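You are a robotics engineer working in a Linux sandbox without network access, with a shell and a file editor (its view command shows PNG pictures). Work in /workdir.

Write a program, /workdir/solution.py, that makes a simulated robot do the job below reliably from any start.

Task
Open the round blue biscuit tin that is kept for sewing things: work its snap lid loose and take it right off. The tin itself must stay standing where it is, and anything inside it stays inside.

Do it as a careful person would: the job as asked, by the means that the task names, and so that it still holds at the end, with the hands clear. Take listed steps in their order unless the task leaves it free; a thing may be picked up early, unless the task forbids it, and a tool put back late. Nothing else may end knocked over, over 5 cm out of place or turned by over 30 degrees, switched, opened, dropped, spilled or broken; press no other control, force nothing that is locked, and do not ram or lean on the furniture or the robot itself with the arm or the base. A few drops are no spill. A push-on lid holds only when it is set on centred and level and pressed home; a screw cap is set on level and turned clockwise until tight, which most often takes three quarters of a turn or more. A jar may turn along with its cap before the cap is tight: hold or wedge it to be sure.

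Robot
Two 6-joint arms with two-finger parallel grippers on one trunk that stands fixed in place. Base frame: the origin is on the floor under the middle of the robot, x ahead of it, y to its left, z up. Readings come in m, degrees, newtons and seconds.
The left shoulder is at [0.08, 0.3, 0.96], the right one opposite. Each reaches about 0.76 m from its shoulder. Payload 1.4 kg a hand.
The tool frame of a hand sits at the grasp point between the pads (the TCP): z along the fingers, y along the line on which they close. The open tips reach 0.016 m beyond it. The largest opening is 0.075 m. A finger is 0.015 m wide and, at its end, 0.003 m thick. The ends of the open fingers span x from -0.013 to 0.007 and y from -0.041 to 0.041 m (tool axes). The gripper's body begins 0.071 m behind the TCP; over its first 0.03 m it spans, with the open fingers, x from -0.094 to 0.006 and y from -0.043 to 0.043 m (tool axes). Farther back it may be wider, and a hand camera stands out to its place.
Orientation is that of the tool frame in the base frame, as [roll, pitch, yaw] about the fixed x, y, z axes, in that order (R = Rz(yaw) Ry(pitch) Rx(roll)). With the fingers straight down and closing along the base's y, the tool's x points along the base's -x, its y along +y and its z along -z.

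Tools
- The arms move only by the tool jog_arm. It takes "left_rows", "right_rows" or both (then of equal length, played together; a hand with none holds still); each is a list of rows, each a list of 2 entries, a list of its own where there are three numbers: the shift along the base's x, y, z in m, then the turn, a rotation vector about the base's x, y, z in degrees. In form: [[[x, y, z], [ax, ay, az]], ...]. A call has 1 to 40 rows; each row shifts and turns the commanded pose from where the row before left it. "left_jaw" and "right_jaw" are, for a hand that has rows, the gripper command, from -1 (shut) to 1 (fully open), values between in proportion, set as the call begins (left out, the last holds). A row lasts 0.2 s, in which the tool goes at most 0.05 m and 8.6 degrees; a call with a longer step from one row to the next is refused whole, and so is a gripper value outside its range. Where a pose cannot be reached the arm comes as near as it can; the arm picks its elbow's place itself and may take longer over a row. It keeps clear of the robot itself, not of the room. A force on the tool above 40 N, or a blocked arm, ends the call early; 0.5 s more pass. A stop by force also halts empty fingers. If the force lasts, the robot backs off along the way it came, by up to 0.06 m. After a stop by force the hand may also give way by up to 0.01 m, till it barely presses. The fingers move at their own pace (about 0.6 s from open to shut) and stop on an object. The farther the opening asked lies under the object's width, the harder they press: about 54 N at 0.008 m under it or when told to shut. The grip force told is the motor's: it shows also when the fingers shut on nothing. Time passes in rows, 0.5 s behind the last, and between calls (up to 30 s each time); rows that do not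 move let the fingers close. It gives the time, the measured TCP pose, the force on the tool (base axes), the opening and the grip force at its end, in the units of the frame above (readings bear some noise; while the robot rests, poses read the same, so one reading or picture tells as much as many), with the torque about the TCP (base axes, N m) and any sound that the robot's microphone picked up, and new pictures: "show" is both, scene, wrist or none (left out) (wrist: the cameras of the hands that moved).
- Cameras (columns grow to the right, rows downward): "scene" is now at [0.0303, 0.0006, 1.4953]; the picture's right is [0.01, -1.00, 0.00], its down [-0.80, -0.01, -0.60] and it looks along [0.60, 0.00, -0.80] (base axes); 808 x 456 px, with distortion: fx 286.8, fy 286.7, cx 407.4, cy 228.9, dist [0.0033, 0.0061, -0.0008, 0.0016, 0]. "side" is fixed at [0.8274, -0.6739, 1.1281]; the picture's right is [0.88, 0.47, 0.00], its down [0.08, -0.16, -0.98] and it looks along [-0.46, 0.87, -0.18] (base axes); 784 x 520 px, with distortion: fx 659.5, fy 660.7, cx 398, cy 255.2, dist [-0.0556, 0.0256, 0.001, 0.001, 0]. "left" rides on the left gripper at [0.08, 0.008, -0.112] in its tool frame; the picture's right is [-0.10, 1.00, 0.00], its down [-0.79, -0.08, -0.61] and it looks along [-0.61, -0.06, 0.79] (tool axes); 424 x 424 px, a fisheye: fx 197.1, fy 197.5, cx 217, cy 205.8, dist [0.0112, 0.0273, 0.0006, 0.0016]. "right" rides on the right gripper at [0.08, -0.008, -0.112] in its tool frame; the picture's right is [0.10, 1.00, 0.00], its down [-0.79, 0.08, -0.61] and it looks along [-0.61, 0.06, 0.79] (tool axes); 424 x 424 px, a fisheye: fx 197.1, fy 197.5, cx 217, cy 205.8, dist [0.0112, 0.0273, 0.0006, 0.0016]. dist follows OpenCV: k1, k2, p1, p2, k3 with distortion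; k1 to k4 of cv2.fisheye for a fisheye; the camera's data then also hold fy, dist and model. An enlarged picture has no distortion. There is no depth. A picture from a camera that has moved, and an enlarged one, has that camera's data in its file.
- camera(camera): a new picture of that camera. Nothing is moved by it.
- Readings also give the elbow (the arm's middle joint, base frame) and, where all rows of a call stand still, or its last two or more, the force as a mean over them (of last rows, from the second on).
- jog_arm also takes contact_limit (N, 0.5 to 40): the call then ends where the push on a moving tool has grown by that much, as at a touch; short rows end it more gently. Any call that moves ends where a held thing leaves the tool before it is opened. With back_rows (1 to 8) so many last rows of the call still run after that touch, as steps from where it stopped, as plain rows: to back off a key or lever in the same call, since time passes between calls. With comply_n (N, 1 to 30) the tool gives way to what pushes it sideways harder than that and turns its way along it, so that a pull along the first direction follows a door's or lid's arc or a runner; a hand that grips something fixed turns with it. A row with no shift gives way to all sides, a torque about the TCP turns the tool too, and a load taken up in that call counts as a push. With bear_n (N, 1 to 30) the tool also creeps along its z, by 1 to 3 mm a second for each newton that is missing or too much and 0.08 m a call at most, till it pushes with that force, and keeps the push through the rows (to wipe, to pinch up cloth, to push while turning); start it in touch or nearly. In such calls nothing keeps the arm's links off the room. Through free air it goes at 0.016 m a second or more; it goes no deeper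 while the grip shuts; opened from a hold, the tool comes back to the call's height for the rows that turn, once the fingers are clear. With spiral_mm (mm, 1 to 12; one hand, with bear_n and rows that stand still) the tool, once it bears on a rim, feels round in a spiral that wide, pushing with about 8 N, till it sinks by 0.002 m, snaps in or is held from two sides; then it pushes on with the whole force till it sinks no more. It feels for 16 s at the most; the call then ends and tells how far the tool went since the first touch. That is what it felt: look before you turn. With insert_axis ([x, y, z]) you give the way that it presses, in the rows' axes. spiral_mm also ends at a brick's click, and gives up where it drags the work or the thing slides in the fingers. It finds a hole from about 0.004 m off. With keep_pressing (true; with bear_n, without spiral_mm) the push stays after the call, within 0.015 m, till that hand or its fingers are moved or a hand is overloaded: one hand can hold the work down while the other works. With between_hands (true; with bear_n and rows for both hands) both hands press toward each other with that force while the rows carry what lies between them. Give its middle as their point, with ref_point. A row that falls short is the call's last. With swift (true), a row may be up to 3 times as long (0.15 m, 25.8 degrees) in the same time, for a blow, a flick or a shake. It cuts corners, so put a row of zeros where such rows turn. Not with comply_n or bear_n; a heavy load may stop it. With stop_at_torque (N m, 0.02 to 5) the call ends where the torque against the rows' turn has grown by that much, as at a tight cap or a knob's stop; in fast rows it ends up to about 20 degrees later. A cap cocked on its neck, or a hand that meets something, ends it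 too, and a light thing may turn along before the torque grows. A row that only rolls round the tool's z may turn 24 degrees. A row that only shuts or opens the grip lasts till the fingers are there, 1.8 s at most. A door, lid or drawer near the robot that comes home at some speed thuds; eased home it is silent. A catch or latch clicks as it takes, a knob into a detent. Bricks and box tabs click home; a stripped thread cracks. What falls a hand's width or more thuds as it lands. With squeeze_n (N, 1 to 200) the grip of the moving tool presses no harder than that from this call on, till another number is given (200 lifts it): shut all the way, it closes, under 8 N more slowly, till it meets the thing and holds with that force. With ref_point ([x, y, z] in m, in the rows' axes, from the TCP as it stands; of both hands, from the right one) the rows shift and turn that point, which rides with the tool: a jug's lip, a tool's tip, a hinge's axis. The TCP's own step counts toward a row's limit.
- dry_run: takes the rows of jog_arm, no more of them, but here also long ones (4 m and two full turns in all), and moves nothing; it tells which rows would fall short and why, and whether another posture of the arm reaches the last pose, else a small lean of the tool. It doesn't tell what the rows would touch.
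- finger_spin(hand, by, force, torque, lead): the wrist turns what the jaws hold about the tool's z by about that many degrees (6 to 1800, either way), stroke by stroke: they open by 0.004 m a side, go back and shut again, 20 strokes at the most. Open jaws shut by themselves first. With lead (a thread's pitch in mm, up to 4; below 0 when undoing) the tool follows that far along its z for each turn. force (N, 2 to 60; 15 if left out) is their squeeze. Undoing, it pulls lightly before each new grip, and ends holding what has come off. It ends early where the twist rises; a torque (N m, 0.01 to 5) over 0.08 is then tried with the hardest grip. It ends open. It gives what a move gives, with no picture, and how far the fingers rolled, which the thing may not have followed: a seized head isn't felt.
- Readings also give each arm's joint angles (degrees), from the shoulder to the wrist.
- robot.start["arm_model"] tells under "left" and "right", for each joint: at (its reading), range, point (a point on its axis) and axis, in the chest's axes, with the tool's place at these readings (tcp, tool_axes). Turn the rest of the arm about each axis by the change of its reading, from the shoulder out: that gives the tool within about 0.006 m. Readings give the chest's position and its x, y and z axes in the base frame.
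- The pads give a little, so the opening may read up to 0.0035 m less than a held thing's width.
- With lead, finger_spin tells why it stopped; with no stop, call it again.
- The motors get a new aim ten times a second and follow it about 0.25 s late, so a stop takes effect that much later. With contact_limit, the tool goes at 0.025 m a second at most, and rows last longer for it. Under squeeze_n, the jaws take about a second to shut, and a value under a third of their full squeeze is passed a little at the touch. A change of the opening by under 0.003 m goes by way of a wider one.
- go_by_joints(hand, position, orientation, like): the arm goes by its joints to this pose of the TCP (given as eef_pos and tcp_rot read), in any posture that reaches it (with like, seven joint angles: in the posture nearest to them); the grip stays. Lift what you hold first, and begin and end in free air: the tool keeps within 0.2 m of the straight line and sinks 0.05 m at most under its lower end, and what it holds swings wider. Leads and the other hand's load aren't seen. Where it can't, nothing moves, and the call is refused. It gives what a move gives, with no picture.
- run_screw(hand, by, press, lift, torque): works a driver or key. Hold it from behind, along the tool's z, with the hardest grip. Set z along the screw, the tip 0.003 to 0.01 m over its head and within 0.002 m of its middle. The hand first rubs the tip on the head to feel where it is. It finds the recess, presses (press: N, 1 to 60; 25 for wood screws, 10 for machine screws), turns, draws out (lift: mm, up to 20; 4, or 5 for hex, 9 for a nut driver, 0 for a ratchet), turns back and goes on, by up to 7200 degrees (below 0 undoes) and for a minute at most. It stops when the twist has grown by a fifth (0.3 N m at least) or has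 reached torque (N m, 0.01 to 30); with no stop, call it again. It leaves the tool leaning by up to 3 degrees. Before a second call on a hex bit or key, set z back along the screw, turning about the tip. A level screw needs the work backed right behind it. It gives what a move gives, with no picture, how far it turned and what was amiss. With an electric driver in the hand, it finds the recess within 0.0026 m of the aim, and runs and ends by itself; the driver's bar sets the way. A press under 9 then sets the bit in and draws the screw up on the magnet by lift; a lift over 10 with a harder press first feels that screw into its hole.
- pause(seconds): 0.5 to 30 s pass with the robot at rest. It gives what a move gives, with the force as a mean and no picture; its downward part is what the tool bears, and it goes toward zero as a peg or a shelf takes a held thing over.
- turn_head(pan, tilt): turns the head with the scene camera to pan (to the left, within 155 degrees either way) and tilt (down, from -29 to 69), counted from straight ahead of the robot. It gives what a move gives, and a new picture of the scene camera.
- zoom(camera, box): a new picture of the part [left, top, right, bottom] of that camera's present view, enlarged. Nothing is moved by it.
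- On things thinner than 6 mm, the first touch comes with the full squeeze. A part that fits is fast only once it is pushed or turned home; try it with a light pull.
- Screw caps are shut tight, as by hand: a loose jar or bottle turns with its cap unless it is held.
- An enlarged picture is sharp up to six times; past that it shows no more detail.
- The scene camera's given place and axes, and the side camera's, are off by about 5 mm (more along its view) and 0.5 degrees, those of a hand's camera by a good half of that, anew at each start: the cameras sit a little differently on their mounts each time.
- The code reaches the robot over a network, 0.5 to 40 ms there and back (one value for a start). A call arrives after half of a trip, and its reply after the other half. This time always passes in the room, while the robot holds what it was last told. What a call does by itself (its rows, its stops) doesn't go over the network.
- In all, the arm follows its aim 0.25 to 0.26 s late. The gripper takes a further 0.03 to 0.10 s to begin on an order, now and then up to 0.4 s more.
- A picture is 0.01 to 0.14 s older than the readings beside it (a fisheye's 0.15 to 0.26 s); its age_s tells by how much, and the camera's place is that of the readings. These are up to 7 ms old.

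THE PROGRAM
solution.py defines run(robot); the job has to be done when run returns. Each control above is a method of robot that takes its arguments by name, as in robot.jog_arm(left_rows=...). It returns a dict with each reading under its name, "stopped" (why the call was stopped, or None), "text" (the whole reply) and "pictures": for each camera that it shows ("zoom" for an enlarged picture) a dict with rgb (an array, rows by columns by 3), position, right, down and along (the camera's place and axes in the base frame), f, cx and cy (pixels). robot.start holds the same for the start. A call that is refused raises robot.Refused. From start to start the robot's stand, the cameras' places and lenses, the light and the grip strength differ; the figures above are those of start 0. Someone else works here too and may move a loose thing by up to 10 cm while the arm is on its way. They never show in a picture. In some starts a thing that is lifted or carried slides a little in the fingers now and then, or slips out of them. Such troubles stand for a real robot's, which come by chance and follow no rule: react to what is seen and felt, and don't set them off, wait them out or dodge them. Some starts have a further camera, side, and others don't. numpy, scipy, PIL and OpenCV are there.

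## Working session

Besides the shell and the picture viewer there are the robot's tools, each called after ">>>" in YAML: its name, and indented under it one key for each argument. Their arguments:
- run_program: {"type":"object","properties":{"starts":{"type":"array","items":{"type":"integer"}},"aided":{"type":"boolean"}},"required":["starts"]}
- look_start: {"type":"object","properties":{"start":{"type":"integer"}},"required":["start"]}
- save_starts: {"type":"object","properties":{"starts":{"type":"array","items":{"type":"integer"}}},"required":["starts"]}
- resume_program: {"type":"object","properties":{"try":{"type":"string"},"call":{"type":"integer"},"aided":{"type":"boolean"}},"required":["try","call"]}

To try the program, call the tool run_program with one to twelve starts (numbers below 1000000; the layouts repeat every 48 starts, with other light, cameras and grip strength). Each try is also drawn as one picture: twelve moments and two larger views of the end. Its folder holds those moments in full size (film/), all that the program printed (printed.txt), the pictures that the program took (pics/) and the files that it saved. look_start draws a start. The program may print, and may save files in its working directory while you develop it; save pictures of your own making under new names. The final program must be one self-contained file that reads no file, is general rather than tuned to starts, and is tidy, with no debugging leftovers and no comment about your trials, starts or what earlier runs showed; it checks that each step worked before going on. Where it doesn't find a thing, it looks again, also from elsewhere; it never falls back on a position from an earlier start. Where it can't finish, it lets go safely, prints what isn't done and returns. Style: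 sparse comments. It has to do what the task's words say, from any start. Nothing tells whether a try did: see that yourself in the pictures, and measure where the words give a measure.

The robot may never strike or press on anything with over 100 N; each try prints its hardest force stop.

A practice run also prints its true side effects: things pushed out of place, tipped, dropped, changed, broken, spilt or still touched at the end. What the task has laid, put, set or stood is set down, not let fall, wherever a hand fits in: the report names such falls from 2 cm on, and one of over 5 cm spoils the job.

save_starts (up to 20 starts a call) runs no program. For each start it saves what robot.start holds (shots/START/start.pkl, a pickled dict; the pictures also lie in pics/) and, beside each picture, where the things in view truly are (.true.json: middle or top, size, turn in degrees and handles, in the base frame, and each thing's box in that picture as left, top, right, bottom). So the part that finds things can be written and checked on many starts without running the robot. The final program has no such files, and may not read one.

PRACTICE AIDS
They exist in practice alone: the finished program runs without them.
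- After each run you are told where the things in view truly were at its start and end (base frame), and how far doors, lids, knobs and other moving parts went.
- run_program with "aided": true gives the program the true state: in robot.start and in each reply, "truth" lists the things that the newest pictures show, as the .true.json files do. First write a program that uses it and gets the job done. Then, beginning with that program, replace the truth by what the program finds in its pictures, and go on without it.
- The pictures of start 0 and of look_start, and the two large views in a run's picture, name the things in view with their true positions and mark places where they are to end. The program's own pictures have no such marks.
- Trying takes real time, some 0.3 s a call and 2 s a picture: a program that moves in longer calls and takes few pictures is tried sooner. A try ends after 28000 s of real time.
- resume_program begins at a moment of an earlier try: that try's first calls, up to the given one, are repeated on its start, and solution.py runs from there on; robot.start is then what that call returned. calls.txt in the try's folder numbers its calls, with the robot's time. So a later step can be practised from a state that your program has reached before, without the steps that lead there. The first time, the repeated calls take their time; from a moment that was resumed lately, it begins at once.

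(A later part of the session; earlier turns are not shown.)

View /tmp/m.png

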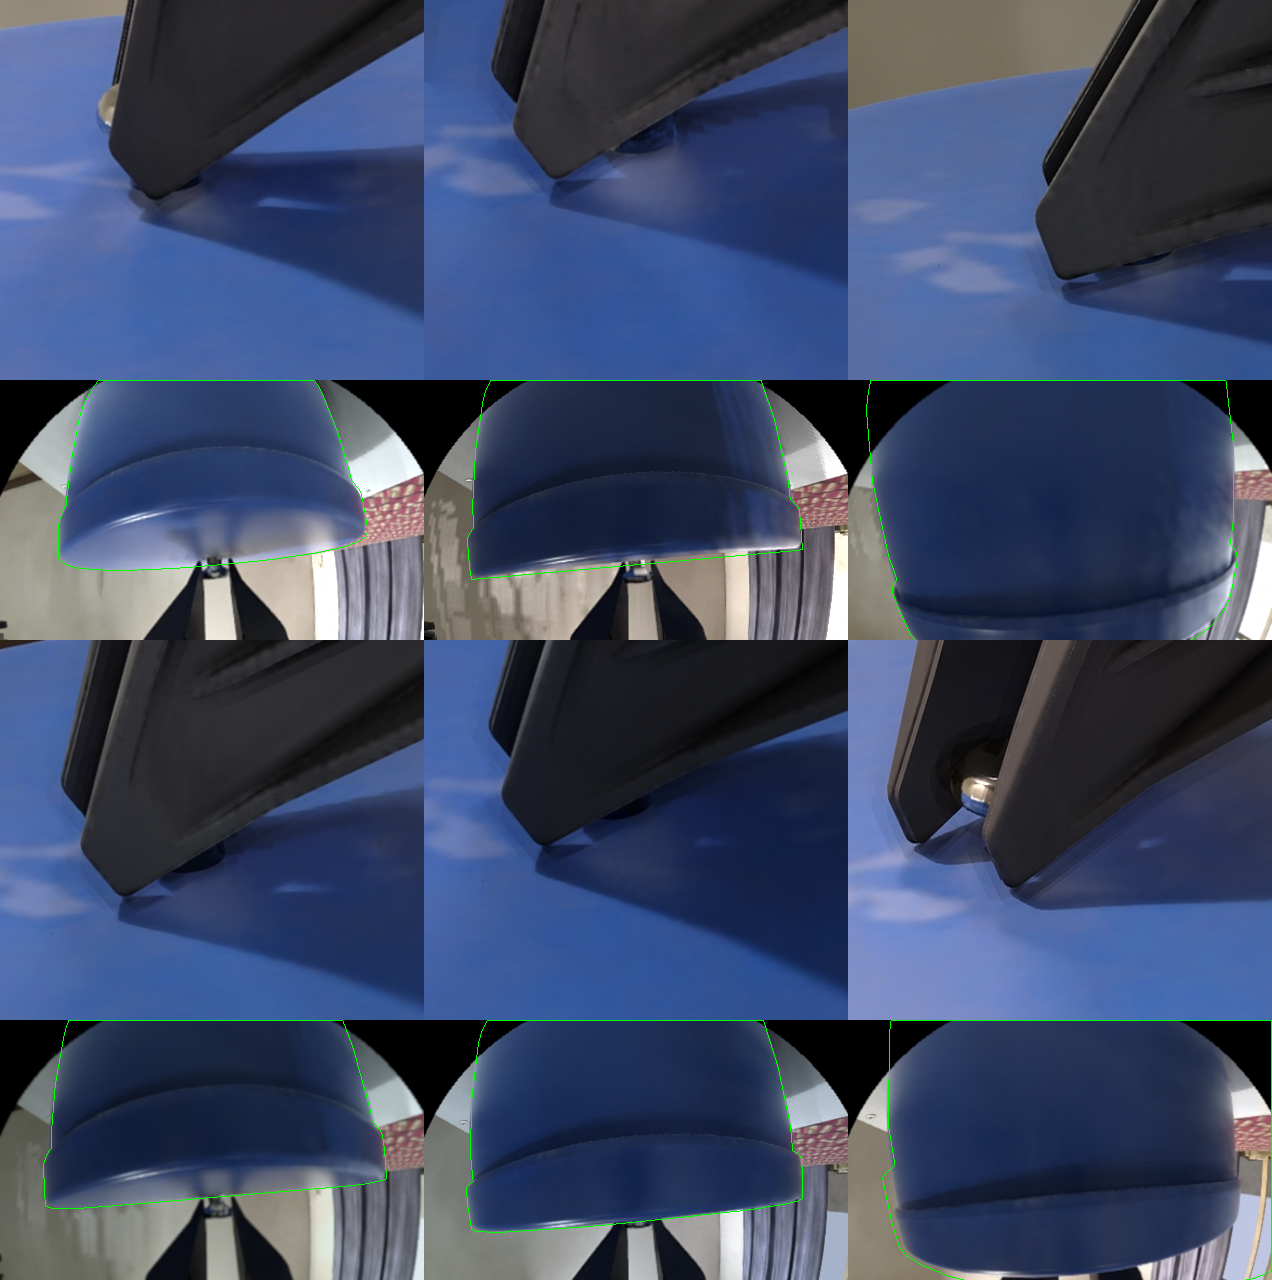

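```bash
cd /workdir && cat -n dev/main.py
```

```text
     1	"""Open the round blue tin: pull its snap lid off by the knob and lay it on the table."""
     2	import re
     3	from collections import namedtuple
     4	
     5	import cv2
     6	import numpy as np
     7	from scipy import ndimage
     8	from scipy.optimize import least_squares
     9	from scipy.spatial.transform import Rotation
    10	
    11	UP = np.array([0.0, 0.0, 1.0])
    12	
    13	# A pose is five numbers: the middle of the lid's top face (for the tin: of the shut lid's) and a lean
    14	# about the base's x and y. A solid is a cylinder with rounded edges, placed relative to a pose.
    15	Solid = namedtuple("Solid", "radius bottom top edge origin axes", defaults=(np.zeros(3), np.eye(3)))
    16	LID = Solid(0.101, -0.016, 0.0, 0.002)
    17	BODY = Solid(0.098, -0.087, -0.002, 0.003)
    18	CLOSED_TIN = (LID, BODY)
    19	KNOB_TOP = 0.017
    20	KNOB_WIDTHS = (0.015, 0.026)
    21	
    22	FINGER_CORNER = np.array([0.007, 0.0, 0.016])
    23	HAND_CAMERA = np.array([0.08, 0.0, -0.112])
    24	JAW_READY = 0.5
    25	STRETCH = 0.98
    26	PITCHES = np.arange(45.0, 84.0)
    27	TABLE_PITCH = 57.0  # with the fingers any flatter, the hand camera meets the table before the lid does
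    28	DROOP = 4.0  # degrees that the wrist gives way when it takes up the lid
    29	LIFT = 0.045
    30	CELL = 0.005
    31	ATTEMPTS = 6
    32	
    33	
    34	class Retry(Exception):
    35	    """A step failed; backing off and looking again may mend it."""
    36	
    37	
    38	class GiveUp(Exception):
    39	    """The job can't be finished."""
    40	
    41	
    42	def unit(v):
    43	    return v / np.linalg.norm(v, axis=-1, keepdims=True)
    44	
    45	
    46	def turn(axis, degrees):
    47	    return Rotation.from_rotvec(unit(np.asarray(axis, float)) * np.radians(degrees)).as_matrix()
    48	
    49	
    50	def lean_of(pose):
    51	    return Rotation.from_rotvec([pose[3], pose[4], 0.0]).as_matrix()
    52	
    53	
    54	def ring(radius, height, angles):
    55	    return np.c_[radius * np.cos(angles), radius * np.sin(angles), np.full(len(angles), height)]
    56	
    57	
    58	def placed(solid, pose):
    59	    lean = lean_of(pose)
    60	    return pose[:3] + lean @ solid.origin, lean @ solid.axes
    61	
    62	
    63	def grid(reach, step):
    64	    span = np.arange(-round(reach / step), round(reach / step) + 1) * step
    65	    return np.dstack(np.meshgrid(span, span, [0.0], indexing="ij"))
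    66	
    67	
    68	class Picture:
    69	    def __init__(self, data):
    70	        self.rgb = data["rgb"]
    71	        self.position = np.array(data["position"], float)
    72	        self.axes = np.array([data["right"], data["down"], data["along"]], float).T
    73	        self.f = data["f"]
    74	        self.matrix = np.array([[self.f, 0, data["cx"]], [0, data.get("fy", self.f), data["cy"]], [0, 0, 1.0]])
    75	        self.dist = np.array(data.get("dist", np.zeros(5)), float)
    76	        self.lens = cv2.fisheye if data.get("model") == "fisheye" else cv2
    77	        colour = cv2.GaussianBlur(self.rgb.astype(np.float32), (0, 0), 0.7)
    78	        high, low = colour.max(2), colour.min(2)
    79	        greys = colour[(high > 70) & (high < 245) & (low > 0.7 * high)]
    80	        if len(greys) > 100:
    81	            colour /= np.median(greys / greys.mean(1, keepdims=True), 0)
    82	        self.colour = colour
    83	        self.blue = (colour[..., 2] - colour[..., :2].mean(2)) / np.sqrt(colour[..., 2] + 20)
    84	        self.paint = ((colour[..., 2] > 1.4 * colour[..., 0]) & (self.blue > 1.5)).astype(np.float32)
    85	
    86	    def project(self, points):
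    87	        local = (np.reshape(points, (-1, 1, 3)) - self.position) @ self.axes
    88	        pixels = self.lens.projectPoints(local, np.zeros(3), np.zeros(3), self.matrix, self.dist)[0]
    89	        return pixels.reshape(np.shape(points)[:-1] + (2,))
    90	
    91	    def rays(self, pixels):
    92	        flat = self.lens.undistortPoints(np.reshape(pixels, (-1, 1, 2)).astype(float), self.matrix, self.dist)
    93	        return unit(np.c_[flat[:, 0], np.ones(len(flat))] @ self.axes.T)
    94	
    95	    def sample(self, image, points):
    96	        pixels = np.atleast_3d(self.project(points).T).T.astype(np.float32)
    97	        return cv2.remap(image, pixels[..., 0], pixels[..., 1], cv2.INTER_LINEAR)
    98	
    99	    def blue_blobs(self):
   100	        """Masks of the blue things, largest first."""
   101	        red, green, blue = np.moveaxis(self.colour, 2, 0)
   102	        core = (self.blue > 3) & (blue > 1.8 * red) & (blue > 1.35 * green)
   103	        if core.sum() < 50:
   104	            return []
   105	        mask = ndimage.binary_opening(self.blue > 0.68 * np.median(self.blue[core]), np.ones((3, 3)))
   106	        labels, count = ndimage.label(mask)
   107	        sizes = np.bincount(labels[core], minlength=count + 1)
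   108	        return [labels == i for i in np.argsort(-sizes) if i and sizes[i] >= 50]
   109	
   110	    def silhouette(self, pose, solids):
   111	        mask = np.zeros(self.blue.shape, np.uint8)
   112	        angles = np.linspace(0, 2 * np.pi, 72)
   113	        for solid in solids:
   114	            origin, axes = placed(solid, pose)
   115	            points = np.vstack([ring(solid.radius, z, angles) for z in np.linspace(solid.bottom, solid.top, 4)])
   116	            points = points @ axes.T + origin
   117	            points = points[(points - self.position) @ self.axes[:, 2] > 0.005]
   118	            if len(points) > 2:
   119	                pixels = np.clip(self.project(points), -3000, 3000).round().astype(np.int32)
   120	                cv2.fillConvexPoly(mask, cv2.convexHull(pixels), 1)
   121	        return mask
   122	
   123	    def edge_rays(self, mask, reach, count=300):
   124	        """Rays to where blue ends, sought within reach pixels of the mask's outline."""
   125	        contours = cv2.findContours(mask.astype(np.uint8), cv2.RETR_EXTERNAL, cv2.CHAIN_APPROX_NONE)[0]
   126	        if not contours:
   127	            return np.zeros((0, 3))
   128	        line = ndimage.gaussian_filter1d(max(contours, key=len)[:, 0].astype(float), 3, axis=0, mode="wrap")
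   129	        along = np.roll(line, -1, 0) - np.roll(line, 1, 0) + 1e-9
   130	        chosen = np.linspace(0, len(line) - 1, count).astype(int)
   131	        line, outward = line[chosen], unit(np.c_[-along[:, 1], along[:, 0]])[chosen]
   132	        offsets = np.arange(-reach - 1, reach + 1.01, 0.5)
   133	        pixels = (line[:, None] + offsets[:, None] * outward[:, None]).astype(np.float32)
   134	        profile = cv2.remap(np.dstack([self.colour, self.blue]), pixels[..., 0], pixels[..., 1], cv2.INTER_LINEAR)
   135	        change, offsets = profile[:, :-4] - profile[:, 4:], offsets[2:-2]
   136	        strength = np.linalg.norm(change[..., :3], axis=2) + 15 * change[..., 3]
   137	        peak = strength.max(1)
   138	        near_peak = np.abs(offsets - offsets[strength.argmax(1), None]) <= 2
   139	        weight = np.maximum(strength - 0.5 * peak[:, None], 0) * near_peak + 1e-9
   140	        found = line + (weight @ offsets / weight.sum(1))[:, None] * outward
   141	        inside = (pixels.min((1, 2)) > 1) & (pixels.max(1) < np.array(mask.shape[::-1]) - 2).all(1)
   142	        good = inside & (peak > 15) & (profile[:, -1, :3].max(1) > 30) & (profile[:, 0, 3] > profile[:, -1, 3] + 0.5)
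   143	        return self.rays(found[good]) if good.any() else np.zeros((0, 3))
   144	
   145	    def misses(self, rays, pose, solids):
   146	        """How far each ray passes outside the solids, in units of the picture's precision."""
   147	        places = [placed(solid, pose) for solid in solids]
   148	        eyes = np.array([(self.position - origin) @ axes for origin, axes in places])[:, None]
   149	        rays = np.array([rays @ axes for _, axes in places])
   150	        radius, bottom, top, edge = np.array([solid[:4] for solid in solids]).T[:, :, None]
   151	
   152	        def distance(t):
   153	            x, y, z = (eyes[..., i] + t * rays[..., i] for i in range(3))
   154	            u = np.hypot(x, y) - radius + edge
   155	            v = np.abs(z - (bottom + top) / 2) - (top - bottom) / 2 + edge
   156	            return np.hypot(np.maximum(u, 0), np.maximum(v, 0)) + np.minimum(np.maximum(u, v), 0) - edge
   157	
   158	        t = np.zeros(rays.shape[:2]) - (eyes * rays).sum(2)
   159	        for step in 0.08 / 2.0 ** np.arange(13):
   160	            t -= step * np.sign(distance(t + 1e-5) - distance(t - 1e-5))
   161	        return (distance(t) / np.maximum(t / self.f, 0.0006)).min(0)
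   162	
   163	    def locate(self, guess, solids, lean_spread, mask=None):
   164	        """Fit the solids' outline; gives the pose and the share of the outline that bears it out."""
   165	        pose = np.array(guess, float)
   166	        passes = [(None, 10, (3, 1)), (None, 4, (3, 1))]
   167	        if mask is not None:
   168	            passes.insert(0, (mask, 4, (30, 8, 2.5)))
   169	        for outline, reach, scales in passes:
   170	            rays = self.edge_rays(self.silhouette(pose, solids) if outline is None else outline, reach)
   171	            if len(rays) < 30:
   172	                return pose, 0.0
   173	            for scale in scales:
   174	                def errors(x):
   175	                    miss = self.misses(rays, x, solids) / scale
   176	                    knee = np.where(miss < 0, 1.0, 2.0)  # hidden parts pull edges inward, never outward
   177	                    robust = np.sign(miss) * knee * np.sqrt(np.log1p((miss / knee) ** 2))
   178	                    return np.r_[robust, 2 * (x - guess)[3:] / lean_spread]
   179	
   180	                pose = least_squares(errors, pose, x_scale=[0.01] * 3 + [0.05] * 2, max_nfev=15, ftol=1e-4).x
   181	        return pose, float((np.abs(self.misses(rays, pose, solids)) < 1.5).sum() / 300)
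   182	
   183	    def rough_tin(self, mask):
   184	        rays = self.rays(np.argwhere(mask)[:, ::-1])
   185	        middle = unit(rays.mean(0))
   186	        width = np.ptp(rays @ unit(np.cross(middle, UP)))
   187	        return np.r_[self.position + middle * 2 * LID.radius / width - UP * BODY.bottom / 2, 0, 0]
   188	
   189	    def find_foot(self, tin):
   190	        """The tin's pose from where its wall meets the table, sought round a former pose; None if not there."""
   191	        arc = np.arctan2(*(self.position - tin[:3])[1::-1]) + np.linspace(-1.3, 1.3, 20)
   192	        heights = np.array([0.002, 0.005, 0.01, 0.04, -0.002, -0.005, -0.01])
   193	        points = np.vstack([ring(BODY.radius - 0.001, BODY.bottom + 0.001 + height, arc) for height in heights])
   194	        weights = np.repeat(np.sign(heights), len(arc)) / (3 * len(arc))
   195	        for reach in (0.024, 0.12):
   196	            place = tin[:3]
   197	            for offsets in (grid(reach, 0.008), grid(0.008, 0.001)):
   198	                places = place + offsets.reshape(-1, 3)
   199	                score = self.sample(self.paint, places[:, None] + points) @ weights
   200	                place = places[score.argmax()]
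   201	            if score.max() > 0.6:
   202	                return np.r_[place, 0, 0]
   203	        return None
   204	
   205	    def find_lid(self, tin):
   206	        """The pose of a loose lid on the tin's rim, leaning on the tin or on the table; None if not seen."""
   207	        wall = self.silhouette(tin, [BODY]) > self.silhouette(tin, [BODY._replace(bottom=BODY.top)])
   208	        evidence = np.where(self.paint > 0, ~wall, -1).astype(np.float32)
   209	        offsets = grid(0.4, 0.01).reshape(-1, 3)
   210	        distance = np.linalg.norm(offsets, axis=1)
   211	        rests = [(0.008, 0.0, distance < 0.11), (BODY.bottom - LID.bottom, 0.0, distance > 0.18)]
   212	        for lean in np.radians([12, 25, 35, 45, 60]):
   213	            height = BODY.bottom + LID.radius * np.sin(lean) - LID.bottom * np.cos(lean)
   214	            out = BODY.radius + min(LID.radius * np.cos(lean), -BODY.bottom / np.tan(lean) - LID.radius * np.cos(lean))
   215	            rests.append((height, lean, np.abs(distance - out - 0.005) < 0.025))
   216	        poses = np.vstack([
   217	            np.c_[tin[:3] + offsets[near] + height * UP, lean * np.cross(UP, unit(offsets[near] + 1e-9))[:, :2]]
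   218	            for height, lean, near in rests
   219	        ])
   220	        leans = Rotation.from_rotvec(np.c_[poses[:, 3:], np.zeros(len(poses))]).as_matrix()
   221	        count = np.arange(80)
   222	        face = ring(LID.radius * np.sqrt((count + 0.5) / 80), 0.0, 2.4 * count)
   223	        share = self.sample(evidence, poses[:, None, :3] + face @ leans.transpose(0, 2, 1)).mean(1)
   224	        sight = self.position - poses[:, :3]
   225	        best = np.argmax(share * np.maximum((leans[..., 2] * sight).sum(1), 0) / np.linalg.norm(sight, axis=1) ** 3)
   226	        return self.centre_on_knob(poses[best]) if share[best] > 0.3 else None
   227	
   228	    def centre_on_knob(self, lid):
   229	        """The lid's pose, slid in its own plane to where the bare metal knob shows."""
   230	        shifts = grid(0.06, 0.002) @ lean_of(lid).T
   231	        blue = self.sample(self.blue, lid[:3] + KNOB_TOP * lean_of(lid) @ UP + shifts)
   232	        dip = (cv2.GaussianBlur(blue, (0, 0), 6) - cv2.GaussianBlur(blue, (0, 0), 2.5)) / np.median(blue)
   233	        dip[np.linalg.norm(shifts, axis=2) > 0.04] = 0
   234	        return lid + np.r_[shifts.reshape(-1, 3)[dip.argmax()], 0, 0] if dip.max() > 0.15 else None
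   235	
   236	
   237	class Table:
   238	    """The table round the tin as seen from above: where a lid may lie, and how bare it is there."""
   239	
   240	    def __init__(self, picture, tin, covered):
   241	        self.cells = tin[:3] + BODY.bottom * UP + grid(0.45, CELL)
   242	        self.from_tin = np.linalg.norm(self.cells[..., :2] - tin[:2], axis=2)
   243	        view = picture.sample(cv2.GaussianBlur(picture.rgb.astype(np.float32), (0, 0), 0.6), self.cells)
   244	        around = view[(self.from_tin > 0.12) & (self.from_tin < 0.24)]
   245	        view /= np.median(around[around.min(1) >= np.percentile(around.min(1), 60)], 0)
   246	        bright = view.mean(2)
   247	        colour = np.ptp(view, axis=2) / (bright + 0.15)
   248	        smooth = self.blur(bright, 0.008)
   249	        grain = self.blur(np.abs(bright - smooth), 0.014) / (smooth + 0.1)
   250	
   251	        hidden = self.grown(picture.sample(covered, self.cells), 0.015)
   252	        patterned = (self.blur(colour, 0.015) > 0.21) & (grain > 0.035) & (smooth > 0.25) & ~hidden
   253	        cloth = self.grown(self.opened(patterned, 0.08), 0.035)
   254	        bare = self.opened(colour / 0.25 + np.maximum(0.9 - bright, 0) / 0.35 < 1, 0.02)
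   255	        labels = ndimage.label(bare | cloth | hidden)[0]
   256	        surface = (labels == labels.flat[self.from_tin.argmin()]) & ~hidden
< truncated lines 258-387 >
...ons):
   387	        spin = Rotation.from_matrix(rotation @ self.rotation.T).as_rotvec(degrees=True)
   388	        return self.jog(position - self.position, spin, **options)
   389	
   390	    def travel(self, position, rotation, **options):
   391	        stopped = self.move(position, rotation, **options)
   392	        if stopped:
   393	            raise Retry(f"the {self.side} arm was stopped ({stopped})")
   394	
   395	    def step_over(self, point, height, pitch_up=0.0):
   396	        return self.jog(np.r_[(point - self.position)[:2], height], -pitch_up * self.rotation[:, 1], step=0.008)
   397	
   398	    def sink(self, lowest, over=None):
   399	        """Go on down in small steps till the soft arm stops following."""
   400	        heights = [self.position[2]]
   401	        while heights[-1] > lowest and not (len(heights) > 3 and heights[-4] - heights[-1] < 0.003):
   402	            if self.step_over(self.position if over is None else over, -0.003):
   403	                return
   404	            heights.append(self.position[2])
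   405	
   406	    def holds_knob(self):
   407	        return KNOB_WIDTHS[0] < self.opening < KNOB_WIDTHS[1]
   408	
   409	    def withdraw(self, height):
   410	        """Open, rise clear of the tin and go back over the arm's starting place."""
   411	        self.jog(rest=4, jaw=JAW_READY)
   412	        rise = np.clip(height - self.position[2], 0.0, 0.07)
   413	        if rise > 0:
   414	            self.jog(rise * UP - 0.1 * rise * self.heading(self.position), step=0.015)
   415	        clear = self.position - 0.06 * self.heading(self.position)
   416	        self.move(np.r_[clear[:2], max(height, clear[2])], self.rotation)
   417	        self.move(np.r_[self.home[0][:2], height], self.home[1], step=0.045)
   418	
   419	
   420	class Job:
   421	    def __init__(self, robot):
   422	        self.link = Link(robot)
   423	        self.arms = [Arm(self.link, side) for side in ("left", "right")]
   424	        self.arm = None
   425	        self.scene = None
   426	        self.tin = None
   427	        self.lid = None
   428	        self.solids = CLOSED_TIN
   429	        self.pulled = False
   430	
   431	    def turn_head(self, pan, tilt):
   432	        reply = self.link.call("turn_head", pan=float(np.clip(pan, -150, 150)), tilt=float(np.clip(tilt, -25, 68)))
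   433	        self.scene = Picture(reply["pictures"]["scene"])
   434	
   435	    def face(self, point):
   436	        away = point - self.scene.position
   437	        self.turn_head(*np.degrees([np.arctan2(away[1], away[0]), np.arctan2(-away[2], np.hypot(*away[:2]))]))
   438	
   439	    def close_up(self, pose, radius=0.19):
   440	        point = pose[:3] - 0.03 * UP
   441	        size = np.array(self.scene.rgb.shape[1::-1])
   442	        half = np.minimum(self.scene.f * radius / np.linalg.norm(point - self.scene.position) / size[1], 0.49) * size
   443	        middle = np.clip(self.scene.project(point), half, size - 1 - half)
   444	        box = [int(v) for v in np.r_[middle - half, middle + half]]
   445	        return Picture(self.link.call("zoom", camera="scene", box=box)["pictures"]["zoom"])
   446	
   447	    def spot_closed_tin(self):
   448	        for mask in self.scene.blue_blobs()[:3]:
   449	            guess = self.scene.rough_tin(mask)
   450	            if np.hypot(*guess[:2]) > 1.5 or not 0.4 < guess[2] < 1.3:
   451	                continue
   452	            pose, support = self.scene.locate(guess, CLOSED_TIN, 1e-4, mask)
   453	            if support > 0.4:
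   454	                return pose
   455	        return None
   456	
   457	    def find_closed_tin(self):
   458	        self.scene = self.link.picture("scene")
   459	        for view in [None] + [(pan, tilt) for tilt in (48, 25, 65) for pan in (0, 40, -40)]:
   460	            if view:
   461	                self.turn_head(*view)
   462	            pose = self.spot_closed_tin()
   463	            if pose is None:
   464	                continue
   465	            self.face(pose[:3])
   466	            picture = self.close_up(pose)
   467	            for mask in picture.blue_blobs()[:1]:
   468	                pose, support = picture.locate(pose, CLOSED_TIN, 1e-4, mask)
   469	                if support > 0.55:
   470	                    self.tin = self.lid = pose
   471	                    return
   472	        raise Retry("the tin is not to be seen")
   473	
   474	    def find_loose_lid(self):
   475	        self.scene = self.link.picture("scene")
   476	        tin = self.close_up(self.tin, 0.24).find_foot(self.tin)
   477	        if tin is None:
   478	            raise Retry("the tin is not to be seen standing")
   479	        self.tin = tin
   480	        picture = self.close_up(tin, 0.36)
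   481	        lid = picture.find_lid(tin)
   482	        if lid is None:
   483	            raise Retry("the lid is not to be seen on or near the tin")
   484	        lean = lean_of(lid)
   485	        self.lid, self.solids = lid, (LID, BODY._replace(origin=(tin - lid)[:3] @ lean, axes=lean.T))
   486	
   487	    def lid_lies_clear(self):
   488	        gap = np.linalg.norm((self.lid - self.tin)[:2]) - BODY.radius - LID.radius
   489	        return gap > 0.005 and np.degrees(np.linalg.norm(self.lid[3:])) < 10
   490	
   491	    def tin_shift(self):
   492	        tin = self.close_up(self.tin).find_foot(self.tin)
   493	        return np.inf if tin is None else np.linalg.norm(tin - self.tin)
   494	
   495	    def plan(self):
   496	        """Choose the arm and the place for the lid."""
   497	        table = Table(self.scene, self.tin, self.scene.silhouette(self.lid, self.solids))
   498	        options = []
   499	        for arm in self.arms:
   500	            cost, spot = table.best_spot(arm)
   501	            pitch = self.grip_pitch(arm, self.lid, spot)
   502	            options.append((cost + 0.003 * pitch + 0.02 * max(pitch - 70, 0), arm, spot))
   503	        cost, arm, spot = min(options, key=lambda option: option[0])
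   504	        if not np.isfinite(cost):
   505	            raise Retry("no arm reaches both the knob and a free place for the lid")
   506	        return arm, spot
   507	
   508	    def grip_pitch(self, arm, lid, spot):
   509	        """The pitch at which the arm can lift the lid and carry it to the spot."""
   510	        raised = lid[:3] + (self.rise() + 0.015) * UP
   511	        way = (spot - self.lid[:3]) * [1, 1, 0]
   512	        return max(TABLE_PITCH, *arm.least_pitch(np.array([raised, raised + way])))
   513	
   514	    def rise(self):
   515	        return LIFT + self.tin[2] - self.lid[2]
   516	
   517	    def see_from_hand(self, guess, lean_spread):
   518	        """The lid's pose as the arm's own readings would have it."""
   519	        for _ in range(2):
   520	            picture = self.link.picture(self.arm.side)
   521	            for mask in picture.blue_blobs()[:1]:
   522	                pose, support = picture.locate(guess, self.solids, lean_spread, mask)
   523	                if support > 0.35 and np.linalg.norm((pose - self.lid)[3:]) < 0.25:
   524	                    return pose
   525	            self.arm.jog(0.015 * UP - 0.03 * self.arm.heading(guess[:3]), rest=2)
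   526	        raise Retry("the hand camera doesn't make out the lid")
   527	
   528	    def reading_error(self, seen):
   529	        return lean_of(seen) @ lean_of(self.lid).T
   530	
   531	    def grip_pose(self, seen, spot):
   532	        """The fingers' corners rest on the lid, with the knob well inside the pads."""
   533	        arm = self.arm
   534	        normal = lean_of(seen) @ UP
   535	        rotation = arm.facing(seen[:3], min(self.grip_pitch(arm, seen, spot), PITCHES[-1]), normal)
   536	        target = seen[:3] - normal * (normal @ rotation @ FINGER_CORNER) - 0.005 * arm.heading(seen[:3])
   537	        # The readings' lean error sits mostly in the wrist: it turns the camera's view, not the arm's moves.
   538	        return arm.position + (target - arm.position) @ self.reading_error(seen), rotation
   539	
   540	    def approach(self, spot):
   541	        arm, lid = self.arm, self.lid
   542	        height = self.tin[2] + 0.12
   543	        if arm.position[2] < height - 0.02:
   544	            arm.travel(np.r_[arm.position[:2], height], arm.rotation, step=0.045, jaw=JAW_READY)
   545	        rotation = arm.facing(lid[:3], self.grip_pitch(arm, lid, spot))
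   546	        arm.travel(np.r_[lid[:2], height] - 0.11 * arm.heading(lid[:3]), rotation, rest=2, jaw=JAW_READY)
   547	        first = self.see_from_hand(lid, 0.1)
   548	        if np.linalg.norm((first - lid)[:2]) > 0.06:
   549	            raise Retry("the lid is no longer where it was")
   550	
   551	        grip, rotation = self.grip_pose(first, spot)
   552	        normal = lean_of(first) @ UP
   553	        hover = max(0.035, 0.045 - normal @ rotation @ HAND_CAMERA)
   554	        arm.travel(grip + hover * normal - 0.04 * arm.heading(grip), rotation, step=0.02, rest=2)
   555	        moved = self.tin_shift()
   556	        seen = self.see_from_hand(first, 0.01)
   557	        if moved > 0.015 or np.linalg.norm((seen - first)[:2]) > 0.025:
   558	            raise Retry("the tin is no longer where it was")
   559	        return seen
   560	
   561	    def grasp(self, grip, rotation):
   562	        arm = self.arm
   563	        normal = lean_of(self.lid) @ UP
   564	        for offset in (0.0, -0.008, 0.008):
   565	            place = grip + offset * arm.heading(grip)
   566	            for height, step in ((0.028, 0.015), (0.016, 0.006), (0.007, 0.005)):
   567	                arm.travel(place + height * normal, rotation, step=step)
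   568	            arm.sink(place[2] - 0.012, over=place)
   569	            if np.linalg.norm((arm.position - place)[:2]) > 0.009 or arm.position[2] > place[2] + 0.011:
   570	                raise Retry("the fingers didn't get down beside the knob")
   571	            arm.jog(rest=6, jaw=-1, squeeze_n=200)
   572	            if arm.holds_knob():
   573	                return
   574	            arm.jog(rest=4, jaw=JAW_READY)
   575	            arm.jog(0.03 * normal, step=0.01)
   576	        raise Retry("the fingers missed the knob")
   577	
   578	    def check_hold(self):
   579	        if not self.arm.holds_knob():
   580	            raise Retry("the lid slipped out of the fingers")
   581	
   582	    def loosen(self, start):
   583	        """Pull gently till the lid rises; if the tin comes along, put it back and rock the lid as well."""
   584	        arm = self.arm
   585	        self.pulled = True
   586	        for rock in (0, 3, 6):
   587	            for pull in np.arange(0.006, 0.09, 0.006):
   588	                arm.step_over(start, 0.006)
   589	                self.check_hold()
   590	                if arm.position[2] > start[2] + 0.009:
   591	                    if self.link.lid_loose or self.tin_shift() < 0.005:
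   592	                        return
   593	                    break
   594	                if rock and pull > 0.015 and not self.link.lid_loose:
   595	                    for share in (1, -2, 1):
   596	                        arm.jog(spin=share * rock * arm.heading(start))
   597	            arm.jog(-pull * UP, step=0.004)
   598	        raise GiveUp("the lid doesn't come loose")
   599	
   600	    def lift(self, start):
   601	        arm, height = self.arm, start[2] + self.rise()
   602	        for step in range(14):
   603	            missing = height - arm.position[2]
   604	            if missing < 0.003 and step > 2:
   605	                break
   606	            arm.step_over(start, np.clip(missing, 0.003, 0.013), DROOP / 3 * (step < 3))
   607	            self.check_hold()
   608	        if arm.position[2] < height - 0.01 or 0.025 < self.tin_shift():
   609	            raise Retry("the lid didn't come clear of the tin")
   610	
   611	    def carry(self, start, seen, spot):
   612	        arm = self.arm
   613	        rest = start + spot - LID.bottom * UP - self.lid[:3]
   614	        upright = arm.frame(start).T @ self.reading_error(seen) @ UP
   615	        pitch = np.degrees(np.arccos(-arm.rotation[2, 2]))
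   616	        for share in (0.3, 1.0):
   617	            place = np.r_[(start + share * (rest - start))[:2], start[2] + self.rise() + 0.015]
   618	            arm.move(place, arm.facing(place, pitch, arm.frame(place) @ upright), step=0.03)
   619	            self.check_hold()
   620	            if np.linalg.norm((arm.position - place)[:2]) > 0.03:
   621	                raise Retry("the arm didn't get to the lid's place")
   622	
   623	        level = pitch - DROOP
   624	        pitch = max(min(level, TABLE_PITCH - np.degrees(upright[0])), arm.least_pitch(rest + 0.02 * UP) + DROOP / 2)
   625	        clearance = 0.02 + LID.radius * np.sin(np.radians(abs(level - pitch)))
   626	        arm.move(rest + clearance * UP, arm.facing(rest, pitch, arm.frame(rest) @ upright), step=0.02)
   627	        self.check_hold()
   628	        arm.jog(-max(arm.position[2] - rest[2], 0.015) * UP, step=0.008)
   629	
   630	    def let_go(self):
   631	        """Lower a held lid till it is borne, let it swivel flat in a light grip, and take the hand away."""
   632	        arm = self.arm
   633	        if arm is None:
   634	            return
   635	        if arm.holds_knob():
   636	            lowest = self.tin[2] + BODY.bottom - 0.02
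   637	            arm.sink(lowest)
   638	            arm.jog(rest=4, jaw=-1, squeeze_n=3)
   639	            arm.sink(lowest)
   640	        arm.withdraw(self.tin[2] + 0.12)
   641	        self.arm = None
   642	
   643	    def survey(self):
   644	        if self.pulled:
   645	            self.find_loose_lid()
   646	        else:
   647	            self.find_closed_tin()
   648	
   649	    def move_lid(self):
   650	        self.arm, spot = self.plan()
   651	        seen = self.approach(spot)
   652	        self.grasp(*self.grip_pose(seen, spot))
   653	        start = self.arm.position
   654	        self.loosen(start)
   655	        self.lift(start)
   656	        self.carry(start, seen, spot)
   657	
   658	
   659	def run(robot):
   660	    job = Job(robot)
   661	    for attempts_left in range(ATTEMPTS, -1, -1):
   662	        try:
   663	            job.survey()
   664	            if job.lid_lies_clear():
   665	                print("Done: the lid is off and lies beside the tin.")
   666	                return
   667	            if attempts_left:
   668	                job.move_lid()
   669	        except Retry as trouble:
   670	            print(f"Looking again: {trouble}.")
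   671	        except (GiveUp, robot.Refused) as trouble:
   672	            print(f"Stopping: {trouble}.")
   673	            break
   674	        finally:
   675	            job.let_go()
   676	    print("Not done: the lid was not seen to lie clear of the standing tin.")
```

```bash
cd /workdir && cat dev/hook.py dev/mk.py dev/tr.sh dev/mont.py; ls runs dev
```

```text
# ---- development hooks ----
import pickle as _pk
np.set_printoptions(precision=4, suppress=True, linewidth=200)
_LOG = []
_state = {}
_call = Link.call
def _logged_call(self, tool, **a):
    r = _call(self, tool, **a)
    import sys
    f = sys._getframe(1); names = []
    while f and len(names) < 6:
        if type(f.f_locals.get('self')).__name__ == 'Job': names.append(f.f_code.co_name)
        f = f.f_back
    tag = next((n for n in names if n not in ('timed',)), '')
    if r.get('truth'):
        t = {x['name']: x for x in r['truth']}; _state['truth'] = t
    if tool == 'jog_arm':
        h = 'left' if 'left_rows' in a else 'right'
        heard = [l for l in r['text'].split('\n') if l.startswith('heard')]
        print(f"  {r['time_s']:5.1f} {tag[:9]:9s} {h[0]}", np.sum([x[0] for x in a[h + '_rows']], 0), '->', r[h + '_eef_pos'], 'p%.1f e%.0f' % (np.degrees(np.arccos(-Rotation.from_euler('xyz', r[h + '_tcp_rot'], degrees=True).as_matrix()[2, 2])), r[h + '_joint angles'][3]), 'F', r[h + '_force'], 'o', r[h + '_opening'], *heard, (r['stopped'] or '')[:110])
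        if WATCH and tag in WATCH and self.robot.start.get('truth'):
            t = {x['name']: x for x in self.robot.camera(camera='scene')['truth']}
            print('           lid', t['lid']['centre'], t['lid']['tilt'], t['lid']['foot_top_z'], 'tin', t['biscuit tin']['centre'], t['biscuit tin']['tilt']) if 'lid' in t and 'biscuit tin' in t else 0
    for c, P in r.get('pictures', {}).items():
        _LOG.append(dict(tag=tag, tags=names, cam=c, P=P, truth=r.get('truth'), r={k: v for k, v in self.readings.items() if k not in ('pictures', 'truth', 'arm_model')}))
    return r
Link.call = _logged_call
_locate = Picture.locate
def _logged_locate(self, guess, solids, *a, **k):
    p, s = _locate(self, guess, solids, *a, **k)
    t = _state.get('truth', {}).get('lid')
    print('     fit f=%d' % self.f, len(solids), p[:3], np.degrees(p[3:]).round(1), 'sup %.2f' % s, ('true', t['centre'], t['tilt'], _state['truth'].get('biscuit tin', {}).get('centre')) if t else '')
    return p, s
Picture.locate = _logged_locate
_plan = Job.plan
def _logged_plan(self):
    arm, spot = _plan(self); print('     plan', arm.side, spot, self.grip_pitch(arm, self.lid, spot)); return arm, spot
Job.plan = _logged_plan
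_foot = Picture.find_foot
def _logged_foot(self, tin):
    p = _foot(self, tin); print('     foot', None if p is None else (p - tin)[:2]); return p
Picture.find_foot = _logged_foot
DROP = {}
_carry = Job.carry
def _dropping_carry(self, start, seen, spot):
    key = tuple(np.round(self.link.robot.start['left_eef_pos'], 4))
    share = DROP.get(key, DROP.get('all'))
    if share is not None and not _state.get('dropped'):
        _state['dropped'] = True
        way = (spot - self.lid[:3]) * [1, 1, 0]
        self.arm.jog(share * way + 0.012 * UP, step=0.03)
        self.arm.jog(rest=3, jaw=0.0); self.arm.jog(rest=4, jaw=-1); self.check_hold()
    return _carry(self, start, seen, spot)
Job.carry = _dropping_carry
_flid = Picture.find_lid
def _logged_flid(self, tin):
    p = _flid(self, tin); t = _state.get('truth', {}).get('lid')
    print('     loose lid', None if p is None else (p[:3], np.degrees(p[3:]).round()), 'tin', tin[:3], (t['centre'], t['tilt']) if t else ''); return p
Picture.find_lid = _logged_flid
_grasp = Job.grasp
def _logged_grasp(self, grip, rot):
    print('     grip', grip); _grasp(self, grip, rot)
    if SIDE: self.link.picture(self.arm.side)
    if SIDE and 'side' in self.link.robot.start['pictures']:
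        P = Picture(self.link.robot.start['pictures']['side']); c = self.tin[:3] + [0, 0, .01]
        u, v = P.project(c); w = P.f * .07 / np.linalg.norm(c - P.position)
        try: self.link.call('zoom', camera='side', box=[int(u - w), int(v - w * .66), int(u + w), int(v + w * .66)])
        except Exception as e: print(e)
    if ABORT: self.arm = None; raise GiveUp('abort')
Job.grasp = _logged_grasp
SIDE = False
ABORT = False
WATCH = ()
_run = run
def run(robot):
    import builtins
    global print
    f = open('trace.txt', 'w')
    def print(*a):
        builtins.print(*a, file=f, flush=True)
        if not str(a[0]).startswith(' '): builtins.print(*a)
    try: _run(robot)
    finally: _pk.dump(_LOG, open('log.pkl', 'wb'))
import sys,pickle,numpy as np
# mk.py start:share ... [SIDE] [WATCH]
s=open('dev/main.py').read(); h=open('dev/hook.py').read(); D={}
for a in sys.argv[1:]:
    if ':' in a:
        n,v=a.split(':'); st=pickle.load(open(f'shots/{n}/start.pkl','rb')); D[tuple(float(x) for x in np.round(st['left_eef_pos'],4))]=float(v)
    elif a=='SIDE': h=h.replace('SIDE = False','SIDE = True')
    elif a=='ABORT': h=h.replace('ABORT = False','ABORT = True')
    elif a=='WATCH': h=h.replace('WATCH = ()',"WATCH = ('loosen','lift','carry','let_go')")
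open('solution.py','w').write(s+h.replace('DROP = {}','DROP = %r'%D))
sed 's/  */ /g; s/\[ /\[/g; s/ \]/\]/g' $1/trace.txt | grep -v "withdraw" | cut -c1-${2:-150}
import sys,glob
from PIL import Image, ImageDraw
# mont.py cols width files...
cols=int(sys.argv[1]); w=int(sys.argv[2]); fs=sys.argv[3:]
ims=[Image.open(f).convert('RGB') for f in fs]
ims=[m.resize((w,int(m.height*w/m.width)),Image.LANCZOS) for m in ims]
rows=[ims[i:i+cols] for i in range(0,len(ims),cols)]
W=Image.new('RGB',(w*cols,sum(max(m.height for m in r) for r in rows)))
y=0;k=0
for r in rows:
    for i,m in enumerate(r):
        ImageDraw.Draw(m).text((3,3),'/'.join(fs[k].split('/')[-3::2]),fill=(255,255,0));k+=1
        W.paste(m,(w*i,y))
    y+=max(m.height for m in r)
W.save('/tmp/m.png')
dev:
e1.py
e2.py
hook.py
kin.py
lib.py
main.py
main_v1.py
mk.py
mk.sh
mont.py
t1.py
t2.py
t3.py
t4.py
t5.py
t6.py
t7.py
t8.py
t9.py
top.py
tr.sh
vis.py

runs:
004_start0
005_start0
006_start1
006_start2
006_start3
006_start4
006_start5
006_start6
007_start1
008_start1
009_start1
009_start2
010_start3
010_start6
011_start3
011_start6
012_start10
012_start11
012_start12
012_start13
012_start14
012_start15
012_start16
012_start17
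012_start18
012_start7
012_start8
012_start9
013_start12
013_start15
014_start15
014_start16
014_start2
014_start3
014_start32
014_start46
```

```bash
cd /workdir && sed -n 256,388p dev/main.py
```

```text
        surface = (labels == labels.flat[self.from_tin.argmin()]) & ~hidden
        top = np.zeros(surface.shape, np.uint8)
        if surface.any():
            cv2.fillConvexPoly(top, cv2.convexHull(cv2.findNonZero(surface.astype(np.uint8))), 1)

        things = self.opened((colour > 0.3) & ~cloth & ~hidden, 0.005) & (top > 0)
        self.from_things = ndimage.distance_transform_edt(~things) * CELL if things.any() else self.from_tin + 1
        self.from_edge = ndimage.distance_transform_edt(np.pad(top, 1))[1:-1, 1:-1] * CELL
        doubt = np.where(hidden, 0.3, (colour > 0.2) * 1.0 + (bright < 0.3) * 2.0)
        footprint = self.disc(LID.radius + 0.01).astype(float)
        self.clutter = cv2.filter2D(doubt, -1, footprint / footprint.sum())

    @staticmethod
    def disc(radius):
        return cv2.getStructuringElement(cv2.MORPH_ELLIPSE, (2 * round(radius / CELL) + 1,) * 2)

    @staticmethod
    def blur(image, radius):
        return cv2.GaussianBlur(image, (0, 0), radius / CELL)

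    def opened(self, mask, radius):
        return cv2.morphologyEx(mask.astype(np.uint8), cv2.MORPH_OPEN, self.disc(radius)) > 0

    def grown(self, mask, radius):
        return cv2.dilate(mask.astype(np.uint8), self.disc(radius)) > 0

    def best_spot(self, arm):
        """The cost of the best place for this arm to lay the lid, and the place."""
        heading = arm.heading(self.cells)

        def behind(field, distance):
            index = (self.cells - distance * heading - self.cells[0, 0])[..., :2] / CELL
            return ndimage.map_coordinates(field, np.moveaxis(index, 2, 0), order=1, mode="nearest")

        gaps = [
            self.from_tin - BODY.radius - LID.radius,
            self.from_things - LID.radius,
            self.from_edge - LID.radius + 0.02,
            behind(self.from_things, 0.14) - 0.02,
            *(behind(self.from_tin, distance) - BODY.radius - 0.06 for distance in (0.08, 0.16, 0.24)),
        ]
        cost = self.from_tin + 0.15 * self.clutter + 0.5 * np.maximum(0.18 - self.from_edge, 0)
        for gap in gaps:
            cost += np.where(gap < 0.01, np.inf, 100 * np.maximum(0.04 - gap, 0) ** 2)
        pitch = arm.least_pitch(self.cells + 0.03 * UP)
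        cost += np.where(pitch > TABLE_PITCH + 3, np.inf, 0.01 * (pitch - PITCHES[0]))
        return cost.min(), self.cells.reshape(-1, 3)[cost.argmin()]


class Link:
    """Passes calls to the robot; keeps the newest readings and what the lid was last heard to do."""

    def __init__(self, robot):
        self.robot = robot
        self.readings = robot.start
        self.lid_loose = False

    def call(self, tool, **arguments):
        reply = getattr(self.robot, tool)(**arguments)
        if "left_eef_pos" in reply:
            self.readings = reply
        for line in re.findall(r"^heard.*", reply["text"], re.MULTILINE):
            for sound in re.findall(r"pop|snap", line):
                self.lid_loose = sound == "pop"
        return reply

    def picture(self, camera):
        return Picture(self.call("camera", camera=camera)["pictures"][camera])


class Arm:
    def __init__(self, link, side):
        self.link, self.side = link, side
        start = link.robot.start
        model = start["arm_model"][side]
        joints = np.array(model["point"])
        shoulder, elbow, wrist = joints[[1, 3, 4]]
        self.base = np.r_[joints[0, :2], shoulder[2]] + start["chest position"]
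        self.shoulder_out = np.linalg.norm((shoulder - joints[0])[:2])
        self.length = np.linalg.norm(elbow - shoulder) + np.linalg.norm(wrist - elbow)
        self.hand = np.array(model["tool_axes"]) @ (model["tcp"] - wrist)
        self.rotation = self.read_rotation()
        self.home = self.position, self.rotation

    @property
    def position(self):
        return np.array(self.link.readings[self.side + "_eef_pos"])

    def read_rotation(self):
        return Rotation.from_euler("xyz", self.link.readings[self.side + "_tcp_rot"], degrees=True).as_matrix()

    @property
    def opening(self):
        return self.link.readings[self.side + "_opening"]

    def heading(self, points):
        return unit((points - self.base) * [1, 1, 0] + 1e-9)

    def frame(self, point):
        heading = self.heading(point)
        return np.c_[heading, np.cross(UP, heading), UP]

    def least_pitch(self, points):
        """How far the fingers must lean out from straight down for the arm to reach; inf if it can't."""
        away = points - self.base
        out, up = np.hypot(away[..., 0], away[..., 1])[..., None], away[..., 2, None]
        sin, cos = np.sin(np.radians(PITCHES)), np.cos(np.radians(PITCHES))
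        wrist_out = out - self.shoulder_out - self.hand[2] * sin + self.hand[0] * cos
        wrist_up = up + self.hand[2] * cos + self.hand[0] * sin
        return np.where(np.hypot(wrist_out, wrist_up) < STRETCH * self.length, PITCHES, np.inf).min(-1)

    def facing(self, point, pitch, normal=UP):
        """Fingers leaning out toward the point and closing square to the normal."""
        z = self.heading(point) * np.sin(np.radians(pitch)) - UP * np.cos(np.radians(pitch))
        y = unit(np.cross(normal, z))
        return np.c_[np.cross(y, z), y, z]

    def jog(self, shift=(0, 0, 0), spin=(0, 0, 0), step=0.035, rest=0, jaw=None, **options):
        shift, spin = np.asarray(shift, float), np.asarray(spin, float)
        count = int(np.ceil(max(np.linalg.norm(shift) / step, np.linalg.norm(spin) / 6.0)))
        shares = np.r_[0.5, np.ones(min(count, 40 - rest - 1) - 1), 0.5] if count else np.zeros(0)
        shares = np.r_[shares / max(shares.sum(), 1), np.zeros(rest)]
        options[self.side + "_rows"] = [[(shift * s).tolist(), (spin * s).tolist()] for s in shares]
        if jaw is not None:
            options[self.side + "_jaw"] = jaw
        stopped = self.link.call("jog_arm", **options)["stopped"]
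        turned = Rotation.from_rotvec(spin, degrees=True).as_matrix() @ self.rotation
        self.rotation = self.read_rotation() if stopped else turned
        return stopped

    def move(self, position, rotation, **options):
        spin = Rotation.from_matrix(rotation @ self.rotation.T).as_rotvec(degrees=True)
        return self.jog(position - self.position, spin, **options)
```

View /workdir/start0/pics/000_scene.png

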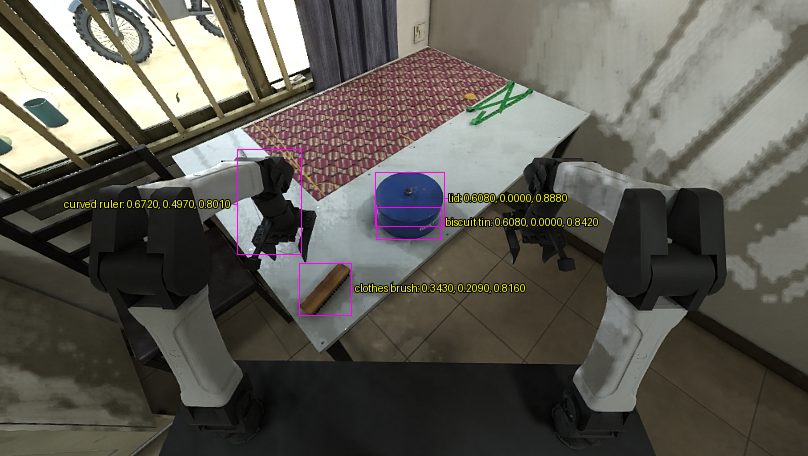

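```bash
cd /workdir && sed -i 's/- 0.005 \* arm.heading(seen\[:3\])/- 0.008 * arm.heading(seen[:3])/' dev/main.py && grep -n "0.008 \* arm.heading" dev/main.py && python3 dev/mk.py 19:0.0 20:0.15 21:0.35 22:0.5 23:0.65 24:0.8 SIDE && tail -5 solution.py
```

```text
536:        target = seen[:3] - normal * (normal @ rotation @ FINGER_CORNER) - 0.008 * arm.heading(seen[:3])
    def print(*a):
        builtins.print(*a, file=f, flush=True)
        if not str(a[0]).startswith(' '): builtins.print(*a)
    try: _run(robot)
    finally: _pk.dump(_LOG, open('log.pkl', 'wb'))
```

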